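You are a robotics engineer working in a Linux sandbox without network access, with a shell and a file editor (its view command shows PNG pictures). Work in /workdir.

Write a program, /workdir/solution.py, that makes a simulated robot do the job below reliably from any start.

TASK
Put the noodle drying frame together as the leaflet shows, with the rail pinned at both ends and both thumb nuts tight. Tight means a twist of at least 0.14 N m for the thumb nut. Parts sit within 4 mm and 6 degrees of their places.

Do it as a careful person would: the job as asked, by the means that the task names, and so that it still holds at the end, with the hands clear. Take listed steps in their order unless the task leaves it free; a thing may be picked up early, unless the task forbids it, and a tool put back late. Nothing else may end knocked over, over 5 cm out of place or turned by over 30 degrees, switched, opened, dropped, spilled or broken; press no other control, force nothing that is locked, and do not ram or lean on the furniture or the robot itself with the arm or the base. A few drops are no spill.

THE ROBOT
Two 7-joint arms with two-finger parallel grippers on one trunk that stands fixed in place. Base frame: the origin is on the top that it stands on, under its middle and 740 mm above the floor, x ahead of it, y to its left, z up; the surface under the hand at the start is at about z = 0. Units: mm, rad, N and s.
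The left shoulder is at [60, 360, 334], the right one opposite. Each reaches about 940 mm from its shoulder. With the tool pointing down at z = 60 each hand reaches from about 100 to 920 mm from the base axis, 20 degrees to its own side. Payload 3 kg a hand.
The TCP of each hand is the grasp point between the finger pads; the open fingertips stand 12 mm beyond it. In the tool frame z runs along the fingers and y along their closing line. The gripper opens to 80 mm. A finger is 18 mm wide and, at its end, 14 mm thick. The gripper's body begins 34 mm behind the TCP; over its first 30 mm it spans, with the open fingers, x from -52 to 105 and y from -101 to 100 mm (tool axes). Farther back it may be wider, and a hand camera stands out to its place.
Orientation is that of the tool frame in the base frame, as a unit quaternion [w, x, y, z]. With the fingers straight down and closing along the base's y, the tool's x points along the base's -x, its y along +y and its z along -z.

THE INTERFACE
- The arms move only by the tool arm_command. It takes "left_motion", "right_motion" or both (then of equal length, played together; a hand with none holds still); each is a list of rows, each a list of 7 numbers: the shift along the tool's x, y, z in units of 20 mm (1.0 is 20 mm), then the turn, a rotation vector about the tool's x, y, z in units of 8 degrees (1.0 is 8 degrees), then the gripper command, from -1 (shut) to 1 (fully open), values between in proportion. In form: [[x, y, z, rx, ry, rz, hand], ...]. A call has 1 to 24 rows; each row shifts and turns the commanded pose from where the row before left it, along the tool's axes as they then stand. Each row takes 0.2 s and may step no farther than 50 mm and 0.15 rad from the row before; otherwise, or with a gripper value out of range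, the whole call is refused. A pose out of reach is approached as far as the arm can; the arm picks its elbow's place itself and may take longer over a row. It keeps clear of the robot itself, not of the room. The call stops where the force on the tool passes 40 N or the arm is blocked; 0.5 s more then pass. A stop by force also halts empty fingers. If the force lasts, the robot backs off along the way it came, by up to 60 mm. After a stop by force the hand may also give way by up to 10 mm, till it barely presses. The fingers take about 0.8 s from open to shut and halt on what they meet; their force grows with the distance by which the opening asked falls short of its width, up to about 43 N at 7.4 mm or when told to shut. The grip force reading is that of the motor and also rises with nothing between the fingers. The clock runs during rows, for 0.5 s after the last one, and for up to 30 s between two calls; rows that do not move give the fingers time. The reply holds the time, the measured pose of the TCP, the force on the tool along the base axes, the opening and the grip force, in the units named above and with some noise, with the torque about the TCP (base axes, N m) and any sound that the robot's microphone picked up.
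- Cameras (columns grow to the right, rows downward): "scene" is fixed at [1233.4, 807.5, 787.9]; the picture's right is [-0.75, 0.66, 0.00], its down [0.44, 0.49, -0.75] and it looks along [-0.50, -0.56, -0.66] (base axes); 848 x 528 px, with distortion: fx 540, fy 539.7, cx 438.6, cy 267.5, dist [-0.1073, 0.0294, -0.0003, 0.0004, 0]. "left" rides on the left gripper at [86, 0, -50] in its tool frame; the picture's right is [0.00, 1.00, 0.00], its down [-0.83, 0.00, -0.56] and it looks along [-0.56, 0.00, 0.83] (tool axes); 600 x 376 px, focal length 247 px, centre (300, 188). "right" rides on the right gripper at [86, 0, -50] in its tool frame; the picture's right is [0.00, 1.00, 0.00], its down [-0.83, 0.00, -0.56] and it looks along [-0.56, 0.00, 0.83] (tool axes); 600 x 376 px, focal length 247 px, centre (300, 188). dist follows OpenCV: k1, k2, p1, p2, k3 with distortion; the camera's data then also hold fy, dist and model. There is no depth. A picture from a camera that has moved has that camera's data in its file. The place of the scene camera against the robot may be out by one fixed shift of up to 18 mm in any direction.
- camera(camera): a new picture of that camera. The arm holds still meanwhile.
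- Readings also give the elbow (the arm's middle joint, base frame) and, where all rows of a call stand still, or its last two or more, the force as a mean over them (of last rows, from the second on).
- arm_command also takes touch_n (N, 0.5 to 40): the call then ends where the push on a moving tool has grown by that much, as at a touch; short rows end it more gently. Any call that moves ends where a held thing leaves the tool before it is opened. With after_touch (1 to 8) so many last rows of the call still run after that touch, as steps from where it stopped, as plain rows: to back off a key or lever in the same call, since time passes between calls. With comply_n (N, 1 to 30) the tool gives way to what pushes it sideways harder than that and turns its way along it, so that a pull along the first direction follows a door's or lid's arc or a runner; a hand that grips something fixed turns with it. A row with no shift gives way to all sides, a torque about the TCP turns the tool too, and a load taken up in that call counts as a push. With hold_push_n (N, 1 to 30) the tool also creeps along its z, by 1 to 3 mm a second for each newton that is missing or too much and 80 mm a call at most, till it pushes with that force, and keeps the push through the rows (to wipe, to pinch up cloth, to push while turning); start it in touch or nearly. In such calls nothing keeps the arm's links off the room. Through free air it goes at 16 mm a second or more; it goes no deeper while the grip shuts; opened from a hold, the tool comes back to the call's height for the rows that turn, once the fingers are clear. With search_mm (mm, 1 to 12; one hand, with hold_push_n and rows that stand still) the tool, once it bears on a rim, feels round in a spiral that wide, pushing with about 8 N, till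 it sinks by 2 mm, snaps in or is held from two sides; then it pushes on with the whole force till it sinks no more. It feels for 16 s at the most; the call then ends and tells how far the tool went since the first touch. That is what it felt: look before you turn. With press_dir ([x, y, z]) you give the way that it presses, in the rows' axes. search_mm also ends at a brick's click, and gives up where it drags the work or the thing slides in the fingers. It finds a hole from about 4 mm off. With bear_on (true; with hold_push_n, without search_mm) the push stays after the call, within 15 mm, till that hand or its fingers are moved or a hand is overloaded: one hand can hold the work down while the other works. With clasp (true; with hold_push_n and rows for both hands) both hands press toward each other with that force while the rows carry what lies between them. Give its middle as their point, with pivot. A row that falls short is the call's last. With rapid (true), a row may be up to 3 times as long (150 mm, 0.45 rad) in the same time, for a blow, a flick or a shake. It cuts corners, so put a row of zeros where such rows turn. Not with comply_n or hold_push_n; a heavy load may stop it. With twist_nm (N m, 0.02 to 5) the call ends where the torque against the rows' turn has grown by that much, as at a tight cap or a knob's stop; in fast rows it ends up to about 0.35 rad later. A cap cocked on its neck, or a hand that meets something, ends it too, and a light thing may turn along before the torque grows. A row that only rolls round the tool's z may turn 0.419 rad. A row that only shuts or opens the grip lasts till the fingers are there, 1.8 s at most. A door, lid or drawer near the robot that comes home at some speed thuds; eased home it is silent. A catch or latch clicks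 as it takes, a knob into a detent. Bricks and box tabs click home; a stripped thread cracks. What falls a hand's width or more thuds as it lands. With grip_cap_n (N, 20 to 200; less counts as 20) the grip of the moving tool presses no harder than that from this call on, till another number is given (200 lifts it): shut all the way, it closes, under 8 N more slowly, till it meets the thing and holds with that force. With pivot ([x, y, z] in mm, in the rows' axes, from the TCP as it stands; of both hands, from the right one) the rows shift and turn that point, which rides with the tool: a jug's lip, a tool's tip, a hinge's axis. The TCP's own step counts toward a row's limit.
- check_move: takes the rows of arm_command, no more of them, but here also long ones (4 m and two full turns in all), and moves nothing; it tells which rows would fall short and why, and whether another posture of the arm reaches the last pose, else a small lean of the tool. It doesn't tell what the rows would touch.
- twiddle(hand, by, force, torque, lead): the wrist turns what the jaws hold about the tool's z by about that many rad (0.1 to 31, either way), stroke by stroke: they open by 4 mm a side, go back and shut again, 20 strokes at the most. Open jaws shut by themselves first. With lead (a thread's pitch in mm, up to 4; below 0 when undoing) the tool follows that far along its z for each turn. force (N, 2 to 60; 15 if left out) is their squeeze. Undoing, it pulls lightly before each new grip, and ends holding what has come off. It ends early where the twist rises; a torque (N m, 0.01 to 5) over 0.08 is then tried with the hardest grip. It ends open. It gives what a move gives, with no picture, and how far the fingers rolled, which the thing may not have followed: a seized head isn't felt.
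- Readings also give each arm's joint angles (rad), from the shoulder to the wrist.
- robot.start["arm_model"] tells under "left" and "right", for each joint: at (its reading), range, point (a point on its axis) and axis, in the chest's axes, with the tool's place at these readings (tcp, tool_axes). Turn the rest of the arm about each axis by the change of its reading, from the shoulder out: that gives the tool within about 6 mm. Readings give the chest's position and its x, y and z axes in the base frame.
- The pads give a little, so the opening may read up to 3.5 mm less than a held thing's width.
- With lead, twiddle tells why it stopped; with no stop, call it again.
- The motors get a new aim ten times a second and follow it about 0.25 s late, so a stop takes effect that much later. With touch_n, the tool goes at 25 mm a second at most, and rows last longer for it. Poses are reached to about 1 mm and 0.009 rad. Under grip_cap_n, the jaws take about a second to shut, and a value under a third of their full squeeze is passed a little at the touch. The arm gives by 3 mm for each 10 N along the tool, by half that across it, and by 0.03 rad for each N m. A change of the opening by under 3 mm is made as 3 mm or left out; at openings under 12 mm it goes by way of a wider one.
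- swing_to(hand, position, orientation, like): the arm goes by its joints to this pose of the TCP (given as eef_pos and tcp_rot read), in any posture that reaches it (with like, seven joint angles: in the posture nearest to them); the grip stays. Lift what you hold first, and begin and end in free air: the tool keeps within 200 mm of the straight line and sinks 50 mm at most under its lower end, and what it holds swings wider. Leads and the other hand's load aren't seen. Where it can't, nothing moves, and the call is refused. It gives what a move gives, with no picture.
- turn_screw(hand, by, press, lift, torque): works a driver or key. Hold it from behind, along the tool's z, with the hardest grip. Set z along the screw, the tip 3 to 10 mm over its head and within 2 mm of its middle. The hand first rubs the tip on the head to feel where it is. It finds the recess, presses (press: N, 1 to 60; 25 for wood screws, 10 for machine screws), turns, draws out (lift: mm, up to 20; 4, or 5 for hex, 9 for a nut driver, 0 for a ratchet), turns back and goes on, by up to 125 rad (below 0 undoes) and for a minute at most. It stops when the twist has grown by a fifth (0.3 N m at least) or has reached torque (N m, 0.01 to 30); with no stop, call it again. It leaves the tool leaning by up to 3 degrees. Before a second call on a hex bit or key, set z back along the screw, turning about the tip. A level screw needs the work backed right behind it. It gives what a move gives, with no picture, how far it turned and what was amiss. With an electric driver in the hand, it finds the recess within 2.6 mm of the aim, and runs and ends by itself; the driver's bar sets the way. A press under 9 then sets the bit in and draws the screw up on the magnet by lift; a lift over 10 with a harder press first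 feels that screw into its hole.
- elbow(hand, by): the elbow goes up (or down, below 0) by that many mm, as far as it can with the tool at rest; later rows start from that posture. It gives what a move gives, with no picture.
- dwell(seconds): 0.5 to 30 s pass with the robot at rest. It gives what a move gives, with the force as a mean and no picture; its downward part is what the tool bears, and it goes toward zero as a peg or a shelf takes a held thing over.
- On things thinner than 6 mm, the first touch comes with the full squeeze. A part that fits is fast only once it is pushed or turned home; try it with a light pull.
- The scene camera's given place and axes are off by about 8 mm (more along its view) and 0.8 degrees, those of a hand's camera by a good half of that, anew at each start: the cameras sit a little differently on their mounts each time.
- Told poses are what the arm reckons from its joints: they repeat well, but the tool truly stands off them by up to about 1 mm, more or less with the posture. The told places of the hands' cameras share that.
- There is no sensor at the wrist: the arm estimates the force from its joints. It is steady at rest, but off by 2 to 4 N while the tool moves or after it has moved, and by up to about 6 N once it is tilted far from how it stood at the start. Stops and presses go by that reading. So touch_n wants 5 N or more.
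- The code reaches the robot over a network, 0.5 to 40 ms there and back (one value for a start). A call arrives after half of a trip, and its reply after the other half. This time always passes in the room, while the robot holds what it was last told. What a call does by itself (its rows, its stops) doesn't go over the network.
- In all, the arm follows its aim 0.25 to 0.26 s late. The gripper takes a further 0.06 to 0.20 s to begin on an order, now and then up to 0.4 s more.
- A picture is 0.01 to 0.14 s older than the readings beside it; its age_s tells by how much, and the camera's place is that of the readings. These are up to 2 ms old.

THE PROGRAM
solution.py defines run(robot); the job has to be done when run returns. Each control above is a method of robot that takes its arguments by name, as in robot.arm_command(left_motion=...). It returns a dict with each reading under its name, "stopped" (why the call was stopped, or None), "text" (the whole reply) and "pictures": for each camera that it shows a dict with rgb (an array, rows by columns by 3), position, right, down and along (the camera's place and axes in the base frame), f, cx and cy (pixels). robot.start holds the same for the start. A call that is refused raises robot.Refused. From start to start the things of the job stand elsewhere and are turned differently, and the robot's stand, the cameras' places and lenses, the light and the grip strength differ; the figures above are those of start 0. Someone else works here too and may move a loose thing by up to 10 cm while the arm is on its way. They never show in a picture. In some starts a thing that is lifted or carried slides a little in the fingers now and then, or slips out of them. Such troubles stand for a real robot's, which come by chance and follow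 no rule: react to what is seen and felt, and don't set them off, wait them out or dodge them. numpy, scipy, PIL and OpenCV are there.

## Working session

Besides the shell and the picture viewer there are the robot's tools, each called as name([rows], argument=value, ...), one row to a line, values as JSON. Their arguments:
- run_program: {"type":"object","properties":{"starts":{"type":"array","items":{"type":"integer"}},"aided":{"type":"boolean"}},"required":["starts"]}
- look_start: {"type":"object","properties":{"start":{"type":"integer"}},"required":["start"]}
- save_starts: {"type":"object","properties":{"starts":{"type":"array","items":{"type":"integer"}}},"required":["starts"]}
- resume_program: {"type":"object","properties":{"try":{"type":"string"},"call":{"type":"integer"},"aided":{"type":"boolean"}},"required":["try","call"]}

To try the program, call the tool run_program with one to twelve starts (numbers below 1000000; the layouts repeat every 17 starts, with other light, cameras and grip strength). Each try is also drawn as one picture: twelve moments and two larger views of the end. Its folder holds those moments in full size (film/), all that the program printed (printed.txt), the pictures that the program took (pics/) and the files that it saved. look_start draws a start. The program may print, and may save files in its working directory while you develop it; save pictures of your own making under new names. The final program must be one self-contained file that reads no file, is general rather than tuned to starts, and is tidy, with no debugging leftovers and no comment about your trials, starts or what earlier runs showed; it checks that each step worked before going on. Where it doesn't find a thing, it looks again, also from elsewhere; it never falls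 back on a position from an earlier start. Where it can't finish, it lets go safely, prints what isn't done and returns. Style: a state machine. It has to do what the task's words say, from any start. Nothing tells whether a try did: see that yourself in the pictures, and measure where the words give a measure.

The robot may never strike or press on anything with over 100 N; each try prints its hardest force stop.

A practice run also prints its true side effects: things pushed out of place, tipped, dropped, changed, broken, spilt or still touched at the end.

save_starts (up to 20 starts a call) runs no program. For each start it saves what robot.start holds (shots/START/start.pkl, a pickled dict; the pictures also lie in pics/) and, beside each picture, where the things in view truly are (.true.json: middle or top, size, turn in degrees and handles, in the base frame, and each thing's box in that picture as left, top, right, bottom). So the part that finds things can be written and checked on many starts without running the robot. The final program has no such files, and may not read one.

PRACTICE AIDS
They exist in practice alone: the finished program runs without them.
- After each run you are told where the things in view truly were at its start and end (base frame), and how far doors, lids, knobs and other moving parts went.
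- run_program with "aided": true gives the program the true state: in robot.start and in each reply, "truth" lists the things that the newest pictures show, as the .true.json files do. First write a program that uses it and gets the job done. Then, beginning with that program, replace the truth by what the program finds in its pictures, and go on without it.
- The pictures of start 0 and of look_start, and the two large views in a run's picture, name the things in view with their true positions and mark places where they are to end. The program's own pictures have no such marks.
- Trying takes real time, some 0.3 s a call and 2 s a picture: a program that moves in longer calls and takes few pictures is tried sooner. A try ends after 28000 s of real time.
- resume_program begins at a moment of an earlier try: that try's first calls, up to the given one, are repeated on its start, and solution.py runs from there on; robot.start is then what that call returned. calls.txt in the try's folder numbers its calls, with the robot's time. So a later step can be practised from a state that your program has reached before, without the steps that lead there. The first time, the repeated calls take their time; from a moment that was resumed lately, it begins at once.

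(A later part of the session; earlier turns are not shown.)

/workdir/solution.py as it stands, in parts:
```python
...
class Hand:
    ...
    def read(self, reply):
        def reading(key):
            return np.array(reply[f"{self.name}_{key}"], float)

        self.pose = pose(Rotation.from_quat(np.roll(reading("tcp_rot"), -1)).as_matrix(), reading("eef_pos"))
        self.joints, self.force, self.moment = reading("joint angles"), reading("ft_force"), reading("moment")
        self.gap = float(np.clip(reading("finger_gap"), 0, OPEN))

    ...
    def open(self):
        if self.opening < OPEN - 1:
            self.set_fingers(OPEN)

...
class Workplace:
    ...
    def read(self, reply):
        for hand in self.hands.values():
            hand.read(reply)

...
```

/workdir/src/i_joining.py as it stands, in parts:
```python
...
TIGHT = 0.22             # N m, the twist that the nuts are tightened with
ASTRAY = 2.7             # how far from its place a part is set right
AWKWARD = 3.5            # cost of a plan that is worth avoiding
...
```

```bash
cd /workdir && cat sm.sh; grep -h "ASTRAY" runs/036*/log.txt | head -30; grep -h -i "inspect" runs/036_start70/log.txt | head; tail -30 runs/036_start70/log.txt | cut -c1-220
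```

```text
#!/bin/bash
# sm.sh glob : short summary of runs
for d in /workdir/runs/$1; do echo "== $(basename $d) $(grep -c . $d/calls.txt) calls, last ck $(grep CHECKPOINT $d/log.txt | tail -1 | cut -d' ' -f2-)"; grep -e JUDGE $d/log.txt; grep -A12 Traceback $d/printed.txt | tail -4; grep -n -e TROUBLE -e SLID -e LOOSE -e GONE -e SHIFTED -e ASTRAY -e SEEK -e "FOUND IN" -e LOCATE -e "LOST FRAME" -e "FRAME MOVED" -e REFUSED -e leant -e "STOP the arm" -e "entered [a-z]* True" -e sound -e thud $d/log.txt | sed -E 's/(left|right) joints allow a turn[^]]*\]( \| )?//; s, +, ,g' | cut -c1-${2:-170} | head -${3:-14}; done
ASTRAY rod [3.71 0.65 0.01]
ASTRAY rod [5.28 0.61 0.02]
ASTRAY rod [ 4.1  0.7 -0. ]
ASTRAY rod [-6.77  1.48  0.11]
ASTRAY rod [4.89 1.27 0.06]
ASTRAY rod [-4.02  1.54  0.13]
ASTRAY rod [2.82 0.99 0.1 ]
ASTRAY rod [2.85 0.34 0.43]
STATE inspect
  inspect rod [ 0.89  0.13  0.4   0.   -0.09 -0.05] 0.95 283 [0.98 1.  ]
  inspect rod [ 1.32 -0.13  0.68  0.   -0.11 -0.04] 0.9 273 [0.99 1.  ]
  inspect rod [ 0.55  0.33  0.8   0.   -0.11  0.06] 0.91 258 [0.99 1.  ]
  inspect rod [-1.13  0.11  0.55 -0.    0.01  0.01] 0.97 260 [1. 1.]
  inspect rod [ 0.44 -0.11  0.63 -0.   -0.01  0.02] 0.9 251 [1. 1.]
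  inspect rod [ 1.97 -0.42  0.36  0.    0.05 -0.05] 0.87 234 [0.95 1.  ]
  inspect nut [-0.02 -0.01  0.62  0.01 -0.03  0.  ] 0.77 23 [0.97 0.64]
  inspect nut [ 0.04  0.05  0.63 -0.04  0.   -0.  ] 0.93 51 [0.97 0.63]
  inspect arm [ 0.14  0.01  0.15 -0.17  0.2  -0.18] 0.86 170 [0.93 0.72]
   = v167r
#576 t=1150.1 swing r [635.7, 69.5, 348.8] F[1.3, -3.0, 0.3] gap 80.0 {'dq': 0.008} 
#577 t=1151.9 swing r [623.1, 145.0, 353.3] F[2.2, -2.3, 1.3] gap 80.0 {'dq': 0.012} 
#578 t=1153.7 swing r [587.6, 233.0, 378.5] F[1.9, -0.4, 0.7] gap 80.0 {'dq': 0.034} 
#579 camera right
   = v168r
#580 camera scene
   = v169s
  fit plank 0.99/175 upright 0.93/61,0.94/64 rail 0.97/111 arm 0.86/197,0.92/267 rod 0.95/298,0.87/268,0.90/278,0.91/284,0.90/302,0.97/266 pin 0.85/8,0.97/8 nut 0.93/54,0.77/30
  inspect rod [ 0.89  0.13  0.4   0.   -0.09 -0.05] 0.95 283 [0.98 1.  ]
  inspect rod [ 1.32 -0.13  0.68  0.   -0.11 -0.04] 0.9 273 [0.99 1.  ]
  inspect rod [ 0.55  0.33  0.8   0.   -0.11  0.06] 0.91 258 [0.99 1.  ]
  inspect rod [-1.13  0.11  0.55 -0.    0.01  0.01] 0.97 260 [1. 1.]
  inspect rod [ 0.44 -0.11  0.63 -0.   -0.01  0.02] 0.9 251 [1. 1.]
  inspect rod [ 1.97 -0.42  0.36  0.    0.05 -0.05] 0.87 234 [0.95 1.  ]
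  inspect nut [-0.02 -0.01  0.62  0.01 -0.03  0.  ] 0.77 23 [0.97 0.64]
  inspect nut [ 0.04  0.05  0.63 -0.04  0.   -0.  ] 0.93 51 [0.97 0.63]
  inspect arm [ 0.14  0.01  0.15 -0.17  0.2  -0.18] 0.86 170 [0.93 0.72]
  inspect arm [ 0.03 -0.42  0.02 -0.05 -0.95 -0.67] 0.92 246 [0.93 0.71]
  inspect pin [ 0.03  0.01  0.01  0.08  0.07 -0.  ] 0.85 7 [0.86 0.7 ]
  inspect pin [ 0.09  0.06  0.04 -0.07  0.1   0.  ] 0.97 9 [0.99 0.69]
STATE choose
#581 t=1158.4 dwell r [587.6, 233.0, 378.5] F[1.8, -0.5, 0.6] gap 80.0 {'seconds': 1} 
#582 t=1159.9 swing r [724.0, -158.1, 379.3] F[1.6, -0.6, 1.7] gap 80.0 {'dq': 0.009} 
#583 t=1161.2 swing r [605.2, -542.9, 393.2] F[1.7, -0.9, 1.1] gap 80.0 {'dq': 0.01} 
#584 t=1162.7 swing r [329.6, -720.7, 379.8] F[1.8, 0.0, 1.3] gap 80.0 {'dq': 0.013} 
#585 camera left
#586 camera right
#587 camera scene
JUDGE upright 1.5 1.5 | rail 2.1 | pin 2.7 2.7 | arm 0.9 2.3 | nut 1.4 1.4 | rod 0.4 0.7 2.2 0.3 0.7 0.9 t 1162.7
```

```bash
cd /workdir && sed -i 's/^ASTRAY = 2.7 /ASTRAY = 2.4 /' src/i_joining.py && ./go.sh 15 - 8 && python3 -c "import ast;ast.parse(open('solution.py').read())" && wc -l solution.py
```

```text
2765 lines
2765 solution.py
```

run_program(starts=[85,86,90,91,99,89,98,87,88,92,94,96], aided=true)

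```text
start 85: the program ran to its end; ended at 1311 s after 710 calls; force stops 0; side effects: none; picture: runs/039_start85/film.png
truly, at the start (base frame, mm): frame plank middle [641.0, 121.0, 14.0], turned 84.0 degrees; frame upright middle [718.0, 329.0, 8.0], turned 1.0 degrees; notched arm middle [669.0, 643.0, 11.0], turned 90.0 degrees; locking pin middle [787.0, 139.0, 9.0], turned -140.0 degrees; frame upright middle [710.0, 417.0, 8.0], turned 14.0 degrees; notched arm middle [657.0, 548.0, 11.0], turned 70.0 degrees; locking pin middle [833.0, 271.0, 24.0], turned -141.0 degrees; frame rail middle [750.0, 127.0, 10.0], turned 87.0 degrees; drying rod middle [611.0, -346.0, 16.0], turned 167.0 degrees; drying rod middle [620.0, -307.0, 16.0], turned 167.0 degrees; drying rod middle [631.0, -264.0, 16.0], turned 167.0 degrees; drying rod middle [640.0, -223.0, 16.0], turned 167.0 degrees; drying rod middle [650.0, -182.0, 16.0], turned 167.0 degrees; drying rod middle [659.0, -141.0, 16.0], turned 167.0 degrees; thumb nut middle [870.0, 23.0, 8.0], turned 16.0 degrees; thumb nut middle [838.0, 87.0, 8.0], turned 0.0 degrees
truly, at the end (base frame, mm): frame plank middle [643.0, 119.0, 14.0], turned 84.0 degrees; frame upright middle [656.0, 233.0, 118.0], turned -96.0 degrees; notched arm middle [656.0, 234.0, 209.0], turned 84.0 degrees; locking pin middle [658.0, 252.0, 101.0], turned 94.0 degrees; frame upright middle [631.0, 4.0, 118.0], turned -96.0 degrees; notched arm middle [631.0, 4.0, 209.0], turned 84.0 degrees; locking pin middle [629.0, -14.0, 101.0], turned 16.0 degrees; frame rail middle [643.0, 118.0, 97.0], turned 84.0 degrees; drying rod middle [582.0, 124.0, 217.0], turned -96.0 degrees; drying rod middle [675.0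, 115.0, 217.0], turned -96.0 degrees; drying rod middle [705.0, 111.0, 217.0], turned -96.0 degrees; drying rod middle [552.0, 129.0, 217.0], turned -96.0 degrees; drying rod middle [735.0, 108.0, 217.0], turned -96.0 degrees; drying rod middle [612.0, 122.0, 217.0], turned -96.0 degrees; thumb nut middle [631.0, 4.0, 228.0], turned 113.0 degrees; thumb nut middle [656.0, 233.0, 228.0], turned 127.0 degrees
Trouble: something has been moved.
The frame is together.

start 86: the program ran to its end; ended at 1343 s after 759 calls; force stops 0; side effects: none; picture: runs/039_start86/film.png
truly, at the start (base frame, mm): frame plank middle [630.0, 128.0, 14.0], turned 84.0 degrees; frame upright middle [630.0, 364.0, 8.0], turned -6.0 degrees; notched arm middle [683.0, 531.0, 11.0], turned 98.0 degrees; locking pin middle [844.0, 123.0, 24.0], turned -23.0 degrees; frame upright middle [736.0, 450.0, 8.0], turned 1.0 degrees; notched arm middle [718.0, 643.0, 11.0], turned -103.0 degrees; locking pin middle [831.0, 294.0, 24.0], turned -75.0 degrees; frame rail middle [751.0, 101.0, 10.0], turned 87.0 degrees; drying rod middle [587.0, -319.0, 16.0], turned 179.0 degrees; drying rod middle [588.0, -279.0, 16.0], turned 179.0 degrees; drying rod middle [589.0, -235.0, 16.0], turned 179.0 degrees; drying rod middle [590.0, -193.0, 16.0], turned 179.0 degrees; drying rod middle [591.0, -151.0, 16.0], turned 179.0 degrees; drying rod middle [592.0, -109.0, 16.0], turned 179.0 degrees; thumb nut middle [836.0, -82.0, 8.0], turned 78.0 degrees; thumb nut middle [801.0, 71.0, 8.0], turned -14.0 degrees
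truly, at the end (base frame, mm): frame plank middle [629.0, 125.0, 14.0], turned 84.0 degrees; frame upright middle [616.0, 11.0, 118.0], turned -97.0 degrees; notched arm middle [616.0, 11.0, 209.0], turned 84.0 degrees; locking pin middle [645.0, 260.0, 101.0], turned 174.0 degrees; frame upright middle [642.0, 240.0, 118.0], turned -97.0 degrees; notched arm middle [642.0, 240.0, 209.0], turned -97.0 degrees; locking pin middle [615.0, -6.0, 101.0], turned 72.0 degrees; frame rail middle [630.0, 128.0, 97.0], turned 84.0 degrees; drying rod middle [597.0, 129.0, 217.0], turned -96.0 degrees; drying rod middle [568.0, 131.0, 217.0], turned -97.0 degrees; drying rod middle [661.0, 122.0, 217.0], turned -96.0 degrees; drying rod middle [721.0, 116.0, 217.0], turned -96.0 degrees; drying rod middle [691.0, 119.0, 217.0], turned -97.0 degrees; drying rod middle [538.0, 134.0, 217.0], turned 84.0 degrees; thumb nut middle [616.0, 11.0, 228.0], turned 96.0 degrees; thumb nut middle [642.0, 240.0, 228.0], turned 35.0 degrees
Trouble: the upright has slipped out of the fingers.
Trouble: the fingers missed the nut.
Trouble: the nut has slipped out of the fingers.
The frame is together.

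start 90: the program ran to its end; ended at 1435 s after 776 calls; force stops 0; side effects: none; picture: runs/039_start90/film.png
truly, at the start (base frame, mm): frame plank middle [591.0, 135.0, 14.0], turned 104.0 degrees; frame upright middle [687.0, 360.0, 8.0], turned 9.0 degrees; notched arm middle [843.0, 459.0, 11.0], turned -176.0 degrees; locking pin middle [777.0, 270.0, 24.0], turned 166.0 degrees; frame upright middle [660.0, 474.0, 8.0], turned 0.0 degrees; notched arm middle [631.0, 707.0, 11.0], turned -165.0 degrees; locking pin middle [879.0, 316.0, 24.0], turned -168.0 degrees; frame rail middle [726.0, 143.0, 10.0], turned 87.0 degrees; drying rod middle [646.0, -307.0, 16.0], turned 169.0 degrees; drying rod middle [654.0, -268.0, 16.0], turned 169.0 degrees; drying rod middle [662.0, -225.0, 16.0], turned 169.0 degrees; drying rod middle [671.0, -183.0, 16.0], turned 169.0 degrees; drying rod middle [679.0, -142.0, 16.0], turned 169.0 degrees; drying rod middle [687.0, -101.0, 16.0], turned 169.0 degrees; thumb nut middle [778.0, 138.0, 8.0], turned -87.0 degrees; thumb nut middle [803.0, 59.0, 8.0], turned 100.0 degrees
truly, at the end (base frame, mm): frame plank middle [593.0, 136.0, 14.0], turned 104.0 degrees; frame upright middle [565.0, 248.0, 118.0], turned -76.0 degrees; notched arm middle [565.0, 248.0, 209.0], turned 104.0 degrees; locking pin middle [562.0, 267.0, 101.0], turned 160.0 degrees; frame upright middle [622.0, 24.0, 118.0], turned -77.0 degrees; notched arm middle [622.0, 24.0, 209.0], turned 103.0 degrees; locking pin middle [626.0, 6.0, 101.0], turned 99.0 degrees; frame rail middle [594.0, 136.0, 97.0], turned 104.0 degrees; drying rod middle [533.0, 122.0, 217.0], turned 104.0 degrees; drying rod middle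 [624.0, 144.0, 217.0], turned -76.0 degrees; drying rod middle [563.0, 129.0, 217.0], turned -76.0 degrees; drying rod middle [683.0, 157.0, 217.0], turned -76.0 degrees; drying rod middle [505.0, 111.0, 217.0], turned -76.0 degrees; drying rod middle [654.0, 150.0, 217.0], turned 104.0 degrees; thumb nut middle [565.0, 248.0, 228.0], turned -68.0 degrees; thumb nut middle [622.0, 24.0, 228.0], turned 129.0 degrees
Trouble: the upright has slipped out of the fingers.
Trouble: no rod can be taken to its place.
Trouble: no hand can get at the rod in the frame.
The frame is together.

start 91: the program ran to its end; ended at 1313 s after 717 calls; force stops 0; side effects: none; picture: runs/039_start91/film.png
truly, at the start (base frame, mm): frame plank middle [643.0, 164.0, 14.0], turned 97.0 degrees; frame upright middle [672.0, 366.0, 8.0], turned 5.0 degrees; notched arm middle [682.0, 545.0, 11.0], turned 95.0 degrees; locking pin middle [860.0, 127.0, 24.0], turned 61.0 degrees; frame upright middle [703.0, 453.0, 8.0], turned -3.0 degrees; notched arm middle [523.0, 675.0, 11.0], turned -136.0 degrees; locking pin middle [813.0, 303.0, 24.0], turned 20.0 degrees; frame rail middle [755.0, 142.0, 10.0], turned 89.0 degrees; drying rod middle [657.0, -324.0, 16.0], turned 178.0 degrees; drying rod middle [659.0, -284.0, 16.0], turned 178.0 degrees; drying rod middle [661.0, -240.0, 16.0], turned 178.0 degrees; drying rod middle [663.0, -198.0, 16.0], turned 178.0 degrees; drying rod middle [665.0, -156.0, 16.0], turned 178.0 degrees; drying rod middle [666.0, -114.0, 16.0], turned 178.0 degrees; thumb nut middle [822.0, -23.0, 8.0], turned 51.0 degrees; thumb nut middle [806.0, 98.0, 8.0], turned 103.0 degrees
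truly, at the end (base frame, mm): frame plank middle [643.0, 165.0, 14.0], turned 97.0 degrees; frame upright middle [658.0, 50.0, 118.0], turned -83.0 degrees; notched arm middle [629.0, 279.0, 209.0], turned 97.0 degrees; locking pin middle [660.0, 31.0, 101.0], turned 108.0 degrees; frame upright middle [629.0, 279.0, 118.0], turned -83.0 degrees; notched arm middle [658.0, 50.0, 209.0], turned 97.0 degrees; locking pin middle [626.0, 297.0, 101.0], turned 14.0 degrees; frame rail middle [643.0, 165.0, 97.0], turned 97.0 degrees; drying rod middle [552.0, 153.0, 217.0], turned -83.0 degrees; drying rod middle [613.0, 159.0, 217.0], turned -83.0 degrees; drying rod middle [581.0, 158.0, 217.0], turned -83.0 degrees; drying rod middle [705.0, 173.0, 217.0], turned -83.0 degrees; drying rod middle [675.0, 168.0, 217.0], turned -83.0 degrees; drying rod middle [736.0, 174.0, 217.0], turned 97.0 degrees; thumb nut middle [629.0, 279.0, 228.0], turned -40.0 degrees; thumb nut middle [658.0, 50.0, 228.0], turned 154.0 degrees
Trouble: the fingers missed the rail.
Trouble: no hand can get at the rod in the frame.
The frame is together.

start 99: the program ran to its end; ended at 1203 s after 647 calls; force stops 0; side effects: none; picture: runs/039_start99/film.png
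truly, at the start (base frame, mm): frame plank middle [582.0, 142.0, 14.0], turned 92.0 degrees; frame upright middle [734.0, 365.0, 8.0], turned -7.0 degrees; notched arm middle [568.0, 539.0, 11.0], turned 92.0 degrees; locking pin middle [885.0, 132.0, 24.0], turned -113.0 degrees; frame upright middle [658.0, 458.0, 8.0], turned 0.0 degrees; notched arm middle [617.0, 662.0, 11.0], turned 99.0 degrees; locking pin middle [751.0, 210.0, 24.0], turned -61.0 degrees; frame rail middle [687.0, 142.0, 10.0], turned 90.0 degrees; drying rod middle [706.0, -294.0, 16.0], turned -175.0 degrees; drying rod middle [702.0, -255.0, 16.0], turned -175.0 degrees; drying rod middle [698.0, -211.0, 16.0], turned -175.0 degrees; drying rod middle [694.0, -169.0, 16.0], turned -175.0 degrees; drying rod middle [690.0, -127.0, 16.0], turned -175.0 degrees; drying rod middle [686.0, -85.0, 16.0], turned -175.0 degrees; thumb nut middle [776.0, 14.0, 8.0], turned 101.0 degrees; thumb nut middle [849.0, 68.0, 8.0], turned -87.0 degrees
truly, at the end (base frame, mm): frame plank middle [582.0, 143.0, 14.0], turned 93.0 degrees; frame upright middle [577.0, 258.0, 118.0], turned -89.0 degrees; notched arm middle [588.0, 28.0, 209.0], turned 92.0 degrees; locking pin middle [588.0, 11.0, 101.0], turned 19.0 degrees; frame upright middle [588.0, 28.0, 118.0], turned -88.0 degrees; notched arm middle [577.0, 258.0, 209.0], turned 92.0 degrees; locking pin middle [577.0, 278.0, 101.0], turned -54.0 degrees; frame rail middle [582.0, 144.0, 97.0], turned 92.0 degrees; drying rod middle [615.0, 146.0, 217.0], turned -87.0 degrees; drying rod middle [675.0, 148.0, 217.0], turned -87.0 degrees; drying rod middle [645.0, 146.0, 217.0], turned 93.0 degrees; drying rod middle [521.0, 140.0, 217.0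], turned -87.0 degrees; drying rod middle [551.0, 142.0, 217.0], turned -87.0 degrees; drying rod middle [491.0, 139.0, 217.0], turned 93.0 degrees; thumb nut middle [588.0, 28.0, 228.0], turned 88.0 degrees; thumb nut middle [577.0, 258.0, 228.0], turned -4.0 degrees
Trouble: something has been moved.
The frame is together.

start 89: the program ran to its end; ended at 1477 s after 823 calls; force stops 0; side effects: none; picture: runs/039_start89/film.png
truly, at the start (base frame, mm): frame plank middle [385.0, -127.0, 14.0], turned -84.0 degrees; frame upright middle [439.0, 116.0, 8.0], turned 13.0 degrees; notched arm middle [420.0, 272.0, 11.0], turned 90.0 degrees; locking pin middle [519.0, 45.0, 24.0], turned -21.0 degrees; frame upright middle [447.0, 207.0, 8.0], turned 6.0 degrees; notched arm middle [288.0, 415.0, 11.0], turned 105.0 degrees; locking pin middle [598.0, 114.0, 24.0], turned -104.0 degrees; frame rail middle [502.0, -160.0, 10.0], turned 90.0 degrees; drying rod middle [425.0, -568.0, 16.0], turned -179.0 degrees; drying rod middle [424.0, -529.0, 16.0], turned -179.0 degrees; drying rod middle [423.0, -485.0, 16.0], turned -179.0 degrees; drying rod middle [422.0, -443.0, 16.0], turned -179.0 degrees; drying rod middle [421.0, -401.0, 16.0], turned -179.0 degrees; drying rod middle [420.0, -359.0, 16.0], turned -179.0 degrees; thumb nut middle [583.0, -216.0, 8.0], turned 2.0 degrees; thumb nut middle [584.0, -148.0, 8.0], turned -72.0 degrees
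truly, at the end (base frame, mm): frame plank middle [385.0, -117.0, 14.0], turned -84.0 degrees; frame upright middle [373.0, -3.0, 118.0], turned -84.0 degrees; notched arm middle [373.0, -3.0, 209.0], turned 96.0 degrees; locking pin middle [399.0, -250.0, 101.0], turned -11.0 degrees; frame upright middle [396.0, -232.0, 118.0], turned -84.0 degrees; notched arm middle [396.0, -232.0, 209.0], turned -84.0 degrees; locking pin middle [371.0, 16.0, 101.0], turned 37.0 degrees; frame rail middle [385.0, -117.0, 97.0], turned -84.0 degrees; drying rod middle [447.0, -112.0, 217.0], turned -84.0 degrees; drying rod middle [417.0, -115.0, 217.0], turned -84.0 degrees; drying rod middle [353.0, -120.0, 217.0], turned -84.0 degrees; drying rod middle [323.0, -124.0, 217.0], turned -84.0 degrees; drying rod middle [293.0, -127.0, 217.0], turned -84.0 degrees; drying rod middle [477.0, -110.0, 217.0], turned 96.0 degrees; thumb nut middle [396.0, -232.0, 228.0], turned 33.0 degrees; thumb nut middle [373.0, -3.0, 228.0], turned -55.0 degrees
Trouble: the nut has slipped out of the fingers.
Trouble: something has been moved.
Trouble: no clear way for the right arm.
The frame is together.

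start 98: the program ran to its end; ended at 1328 s after 727 calls; force stops 0; side effects: none; picture: runs/039_start98/film.png
truly, at the start (base frame, mm): frame plank middle [636.0, 103.0, 14.0], turned 81.0 degrees; frame upright middle [772.0, 321.0, 8.0], turned 11.0 degrees; notched arm middle [612.0, 532.0, 11.0], turned -92.0 degrees; locking pin middle [757.0, 119.0, 24.0], turned -170.0 degrees; frame upright middle [716.0, 415.0, 8.0], turned -5.0 degrees; notched arm middle [735.0, 643.0, 11.0], turned -64.0 degrees; locking pin middle [752.0, 237.0, 24.0], turned -6.0 degrees; frame rail middle [800.0, 100.0, 10.0], turned 90.0 degrees; drying rod middle [681.0, -325.0, 16.0], turned 172.0 degrees; drying rod middle [687.0, -286.0, 16.0], turned 172.0 degrees; drying rod middle [693.0, -242.0, 16.0], turned 172.0 degrees; drying rod middle [699.0, -201.0, 16.0], turned 172.0 degrees; drying rod middle [705.0, -159.0, 16.0], turned 172.0 degrees; drying rod middle [711.0, -118.0, 16.0], turned 172.0 degrees; thumb nut middle [854.0, -29.0, 8.0], turned -12.0 degrees; thumb nut middle [893.0, 72.0, 8.0], turned 74.0 degrees
truly, at the end (base frame, mm): frame plank middle [637.0, 101.0, 14.0], turned 81.0 degrees; frame upright middle [655.0, 214.0, 118.0], turned -99.0 degrees; notched arm middle [619.0, -13.0, 209.0], turned -99.0 degrees; locking pin middle [615.0, -32.0, 101.0], turned 40.0 degrees; frame upright middle [619.0, -13.0, 118.0], turned -99.0 degrees; notched arm middle [654.0, 214.0, 209.0], turned -99.0 degrees; frame rail middle [637.0, 100.0, 97.0], turned 81.0 degrees; drying rod middle [697.0, 90.0, 217.0], turned -99.0 degrees; drying rod middle [668.0, 95.0, 217.0], turned -99.0 degrees; drying rod middle [576.0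, 109.0, 217.0], turned -99.0 degrees; drying rod middle [605.0, 105.0, 217.0], turned -99.0 degrees; drying rod middle [727.0, 86.0, 217.0], turned -99.0 degrees; drying rod middle [546.0, 114.0, 217.0], turned -99.0 degrees; thumb nut middle [619.0, -13.0, 228.0], turned -96.0 degrees; thumb nut middle [655.0, 214.0, 228.0], turned -177.0 degrees
The frame is together.

start 87: the program ran to its end; ended at 419 s after 244 calls; force stops 0; side effects: none; picture: runs/039_start87/film.png
truly, at the start (base frame, mm): frame plank middle [645.0, 156.0, 14.0], turned 82.0 degrees; frame upright middle [691.0, 377.0, 8.0], turned 0.0 degrees; notched arm middle [739.0, 521.0, 11.0], turned -87.0 degrees; locking pin middle [817.0, 202.0, 26.0], turned 90.0 degrees; frame upright middle [690.0, 448.0, 8.0], turned 3.0 degrees; notched arm middle [617.0, 631.0, 11.0], turned 87.0 degrees; locking pin middle [850.0, 311.0, 24.0], turned 171.0 degrees; frame rail middle [762.0, 149.0, 10.0], turned 87.0 degrees; drying rod middle [691.0, -308.0, 16.0], turned 175.0 degrees; drying rod middle [694.0, -268.0, 16.0], turned 175.0 degrees; drying rod middle [699.0, -224.0, 16.0], turned 175.0 degrees; drying rod middle [703.0, -183.0, 16.0], turned 175.0 degrees; drying rod middle [707.0, -141.0, 16.0], turned 175.0 degrees; drying rod middle [711.0, -99.0, 16.0], turned 175.0 degrees; thumb nut middle [747.0, -43.0, 8.0], turned -110.0 degrees; thumb nut middle [833.0, 67.0, 8.0], turned -143.0 degrees
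truly, at the end (base frame, mm): frame plank middle [645.0, 156.0, 14.0], turned 83.0 degrees; frame upright middle [630.0, 42.0, 118.0], turned -97.0 degrees; notched arm middle [739.0, 521.0, 11.0], turned -87.0 degrees; locking pin middle [817.0, 202.0, 26.0], turned 90.0 degrees; frame upright middle [750.0, 472.0, 8.0], turned 1.0 degrees; notched arm middle [617.0, 631.0, 11.0], turned 87.0 degrees; locking pin middle [850.0, 311.0, 24.0], turned 171.0 degrees; frame rail middle [762.0, 149.0, 10.0], turned 87.0 degrees; drying rod middle [691.0, -308.0, 16.0], turned 175.0 degrees; drying rod middle [694.0, -268.0, 16.0], turned 175.0 degrees; drying rod middle [699.0, -224.0, 16.0], turned 175.0 degrees; drying rod middle [703.0, -183.0, 16.0], turned 175.0 degrees; drying rod middle [707.0, -141.0, 16.0], turned 175.0 degrees; drying rod middle [711.0, -99.0, 16.0], turned 175.0 degrees; thumb nut middle [479.0, -202.0, 8.0], turned -111.0 degrees; thumb nut middle [443.0, -130.0, 8.0], turned -83.0 degrees
Trouble: the hand met something over the upright.
Trouble: no upright can be taken to its place.
Trouble: no upright can be taken to its place.
Trouble: no upright can be taken to its place.
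Trouble: no upright can be taken to its place.
Trouble: no upright can be taken to its place.
Trouble: no upright can be taken to its place.
Trouble: no upright can be taken to its place.
Trouble: no upright can be taken to its place.
Trouble: no upright can be taken to its place.
Not done: upright, rail, pin, pin, arm, arm, nut, nut, rod, rod, rod, rod, rod, rod

start 88: the program ran to its end; ended at 1230 s after 692 calls; force stops 0; side effects: none; picture: runs/039_start88/film.png
truly, at the start (base frame, mm): frame plank middle [563.0, 115.0, 14.0], turned -94.0 degrees; frame upright middle [735.0, 324.0, 8.0], turned 4.0 degrees; notched arm middle [648.0, 491.0, 11.0], turned 81.0 degrees; locking pin middle [811.0, 72.0, 24.0], turned -95.0 degrees; frame upright middle [705.0, 407.0, 8.0], turned -1.0 degrees; notched arm middle [736.0, 644.0, 11.0], turned -25.0 degrees; locking pin middle [807.0, 256.0, 24.0], turned 110.0 degrees; frame rail middle [729.0, 111.0, 10.0], turned -94.0 degrees; drying rod middle [635.0, -354.0, 16.0], turned 167.0 degrees; drying rod middle [643.0, -315.0, 16.0], turned 167.0 degrees; drying rod middle [653.0, -272.0, 16.0], turned 167.0 degrees; drying rod middle [662.0, -231.0, 16.0], turned 167.0 degrees; drying rod middle [671.0, -190.0, 16.0], turned 167.0 degrees; drying rod middle [681.0, -149.0, 16.0], turned 167.0 degrees; thumb nut middle [814.0, -42.0, 8.0], turned 158.0 degrees; thumb nut middle [830.0, 15.0, 8.0], turned -40.0 degrees
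truly, at the end (base frame, mm): frame plank middle [564.0, 115.0, 14.0], turned -95.0 degrees; frame upright middle [555.0, 0.0, 118.0], turned -95.0 degrees; notched arm middle [555.0, 0.0, 209.0], turned 85.0 degrees; locking pin middle [553.0, -18.0, 101.0], turned 41.0 degrees; frame upright middle [573.0, 230.0, 118.0], turned -95.0 degrees; notched arm middle [573.0, 230.0, 209.0], turned -95.0 degrees; frame rail middle [564.0, 115.0, 97.0], turned -95.0 degrees; drying rod middle [502.0, 118.0, 217.0], turned -95.0 degrees; drying rod middle [596.0, 110.0, 217.0], turned -95.0 degrees; drying rod middle [473.0, 120.0, 217.0], turned -95.0 degrees; drying rod middle [626.0, 108.0, 217.0], turned -95.0 degrees; drying rod middle [656.0, 106.0, 217.0], turned -95.0 degrees; drying rod middle [532.0, 117.0, 217.0], turned -95.0 degrees; thumb nut middle [573.0, 230.0, 228.0], turned 111.0 degrees; thumb nut middle [555.0, 0.0, 228.0], turned -156.0 degrees
Trouble: the nut does not sit in the fingers as it should.
Trouble: the nut does not sit in the fingers as it should.
The frame is together.

start 92: the program ran to its end; ended at 1237 s after 638 calls; force stops 0; side effects: none; picture: runs/039_start92/film.png
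truly, at the start (base frame, mm): frame plank middle [642.0, 236.0, 14.0], turned 95.0 degrees; frame upright middle [706.0, 456.0, 8.0], turned 8.0 degrees; notched arm middle [563.0, 627.0, 11.0], turned -87.0 degrees; locking pin middle [834.0, 284.0, 26.0], turned 88.0 degrees; frame upright middle [663.0, 536.0, 8.0], turned -1.0 degrees; notched arm middle [743.0, 758.0, 11.0], turned -51.0 degrees; locking pin middle [850.0, 431.0, 24.0], turned -169.0 degrees; frame rail middle [743.0, 231.0, 10.0], turned 89.0 degrees; drying rod middle [660.0, -216.0, 16.0], turned 164.0 degrees; drying rod middle [671.0, -178.0, 16.0], turned 164.0 degrees; drying rod middle [684.0, -136.0, 16.0], turned 164.0 degrees; drying rod middle [696.0, -95.0, 16.0], turned 164.0 degrees; drying rod middle [708.0, -55.0, 16.0], turned 164.0 degrees; drying rod middle [720.0, -15.0, 16.0], turned 164.0 degrees; thumb nut middle [790.0, 115.0, 8.0], turned 39.0 degrees; thumb nut middle [833.0, 179.0, 8.0], turned -165.0 degrees
truly, at the end (base frame, mm): frame plank middle [643.0, 236.0, 14.0], turned 94.0 degrees; frame upright middle [652.0, 121.0, 118.0], turned -86.0 degrees; notched arm middle [634.0, 351.0, 209.0], turned -86.0 degrees; locking pin middle [654.0, 102.0, 101.0], turned -102.0 degrees; frame upright middle [634.0, 351.0, 118.0], turned -86.0 degrees; notched arm middle [652.0, 122.0, 209.0], turned -86.0 degrees; locking pin middle [632.0, 369.0, 101.0], turned 161.0 degrees; frame rail middle [643.0, 235.0, 97.0], turned -86.0 degrees; drying rod middle [581.0, 232.0, 217.0], turned -86.0 degrees; drying rod middle [705.0, 241.0, 217.0], turned -86.0 degrees; drying rod middle [612.0, 234.0, 217.0], turned -86.0 degrees; drying rod middle [675.0, 239.0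, 217.0], turned -86.0 degrees; drying rod middle [735.0, 243.0, 217.0], turned -86.0 degrees; drying rod middle [551.0, 230.0, 217.0], turned 94.0 degrees; thumb nut middle [652.0, 121.0, 228.0], turned 37.0 degrees; thumb nut middle [634.0, 351.0, 228.0], turned -124.0 degrees
Trouble: something has been moved.
The frame is together.

start 94: the program ran to its end; ended at 1387 s after 750 calls; force stops 0; side effects: none; picture: runs/039_start94/film.png
truly, at the start (base frame, mm): frame plank middle [660.0, 153.0, 14.0], turned -88.0 degrees; frame upright middle [730.0, 363.0, 8.0], turned 9.0 degrees; notched arm middle [638.0, 688.0, 11.0], turned -97.0 degrees; locking pin middle [829.0, 216.0, 26.0], turned 88.0 degrees; frame upright middle [722.0, 441.0, 8.0], turned 6.0 degrees; notched arm middle [722.0, 567.0, 11.0], turned -82.0 degrees; locking pin middle [793.0, 221.0, 24.0], turned -88.0 degrees; frame rail middle [750.0, 150.0, 10.0], turned 90.0 degrees; drying rod middle [711.0, -301.0, 16.0], turned -172.0 degrees; drying rod middle [705.0, -262.0, 16.0], turned -172.0 degrees; drying rod middle [698.0, -218.0, 16.0], turned -172.0 degrees; drying rod middle [692.0, -176.0, 16.0], turned -172.0 degrees; drying rod middle [686.0, -135.0, 16.0], turned -172.0 degrees; drying rod middle [680.0, -93.0, 16.0], turned -172.0 degrees; thumb nut middle [838.0, 78.0, 8.0], turned 150.0 degrees; thumb nut middle [791.0, 160.0, 8.0], turned 80.0 degrees
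truly, at the end (base frame, mm): frame plank middle [660.0, 153.0, 14.0], turned -88.0 degrees; frame upright middle [656.0, 268.0, 118.0], turned -88.0 degrees; notched arm middle [664.0, 38.0, 209.0], turned -88.0 degrees; locking pin middle [664.0, 19.0, 101.0], turned 123.0 degrees; frame upright middle [664.0, 39.0, 118.0], turned -89.0 degrees; notched arm middle [656.0, 269.0, 209.0], turned -88.0 degrees; locking pin middle [655.0, 287.0, 101.0], turned -90.0 degrees; frame rail middle [660.0, 153.0, 97.0], turned 92.0 degrees; drying rod middle [598.0, 153.0, 217.0], turned -88.0 degrees; drying rod middle [692.0, 156.0, 217.0], turned -88.0 degrees; drying rod middle [628.0, 154.0, 217.0], turned -88.0 degrees; drying rod middle [568.0, 149.0, 217.0], turned -88.0 degrees; drying rod middle [752.0, 157.0, 217.0], turned -88.0 degrees; drying rod middle [722.0, 158.0, 217.0], turned -88.0 degrees; thumb nut middle [664.0, 39.0, 228.0], turned -125.0 degrees; thumb nut middle [656.0, 268.0, 228.0], turned 172.0 degrees
Trouble: the fingers missed the rail.
Trouble: no hand can get at the rod in the frame.
The frame is together.

start 96: the program ran to its end; ended at 1273 s after 684 calls; force stops 0; side effects: none; picture: runs/039_start96/film.png
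truly, at the start (base frame, mm): frame plank middle [647.0, 83.0, 14.0], turned -86.0 degrees; frame upright middle [642.0, 308.0, 8.0], turned 0.0 degrees; notched arm middle [753.0, 458.0, 11.0], turned -89.0 degrees; locking pin middle [849.0, 233.0, 26.0], turned 106.0 degrees; frame upright middle [757.0, 394.0, 8.0], turned 3.0 degrees; notched arm middle [669.0, 616.0, 11.0], turned 43.0 degrees; locking pin middle [787.0, 290.0, 24.0], turned -64.0 degrees; frame rail middle [750.0, 100.0, 10.0], turned 90.0 degrees; drying rod middle [718.0, -365.0, 16.0], turned -168.0 degrees; drying rod middle [709.0, -326.0, 16.0], turned -168.0 degrees; drying rod middle [700.0, -283.0, 16.0], turned -168.0 degrees; drying rod middle [691.0, -242.0, 16.0], turned -168.0 degrees; drying rod middle [682.0, -201.0, 16.0], turned -168.0 degrees; drying rod middle [673.0, -160.0, 16.0], turned -168.0 degrees; thumb nut middle [840.0, -12.0, 8.0], turned 130.0 degrees; thumb nut middle [792.0, 96.0, 8.0], turned 104.0 degrees
truly, at the end (base frame, mm): frame plank middle [648.0, 84.0, 14.0], turned -86.0 degrees; frame upright middle [639.0, 198.0, 118.0], turned -86.0 degrees; notched arm middle [656.0, -32.0, 209.0], turned -86.0 degrees; locking pin middle [656.0, -51.0, 101.0], turned 56.0 degrees; frame upright middle [656.0, -31.0, 118.0], turned 94.0 degrees; notched arm middle [640.0, 198.0, 209.0], turned 94.0 degrees; locking pin middle [638.0, 216.0, 101.0], turned -98.0 degrees; frame rail middle [648.0, 83.0, 97.0], turned 94.0 degrees; drying rod middle [709.0, 88.0, 217.0], turned -86.0 degrees; drying rod middle [616.0, 81.0, 217.0], turned -86.0 degrees; drying rod middle [680.0, 86.0, 217.0], turned -86.0 degrees; drying rod middle [556.0, 78.0, 217.0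], turned -86.0 degrees; drying rod middle [587.0, 78.0, 217.0], turned -86.0 degrees; drying rod middle [739.0, 89.0, 217.0], turned -86.0 degrees; thumb nut middle [656.0, -31.0, 228.0], turned -138.0 degrees; thumb nut middle [639.0, 198.0, 228.0], turned 111.0 degrees
The frame is together.
```

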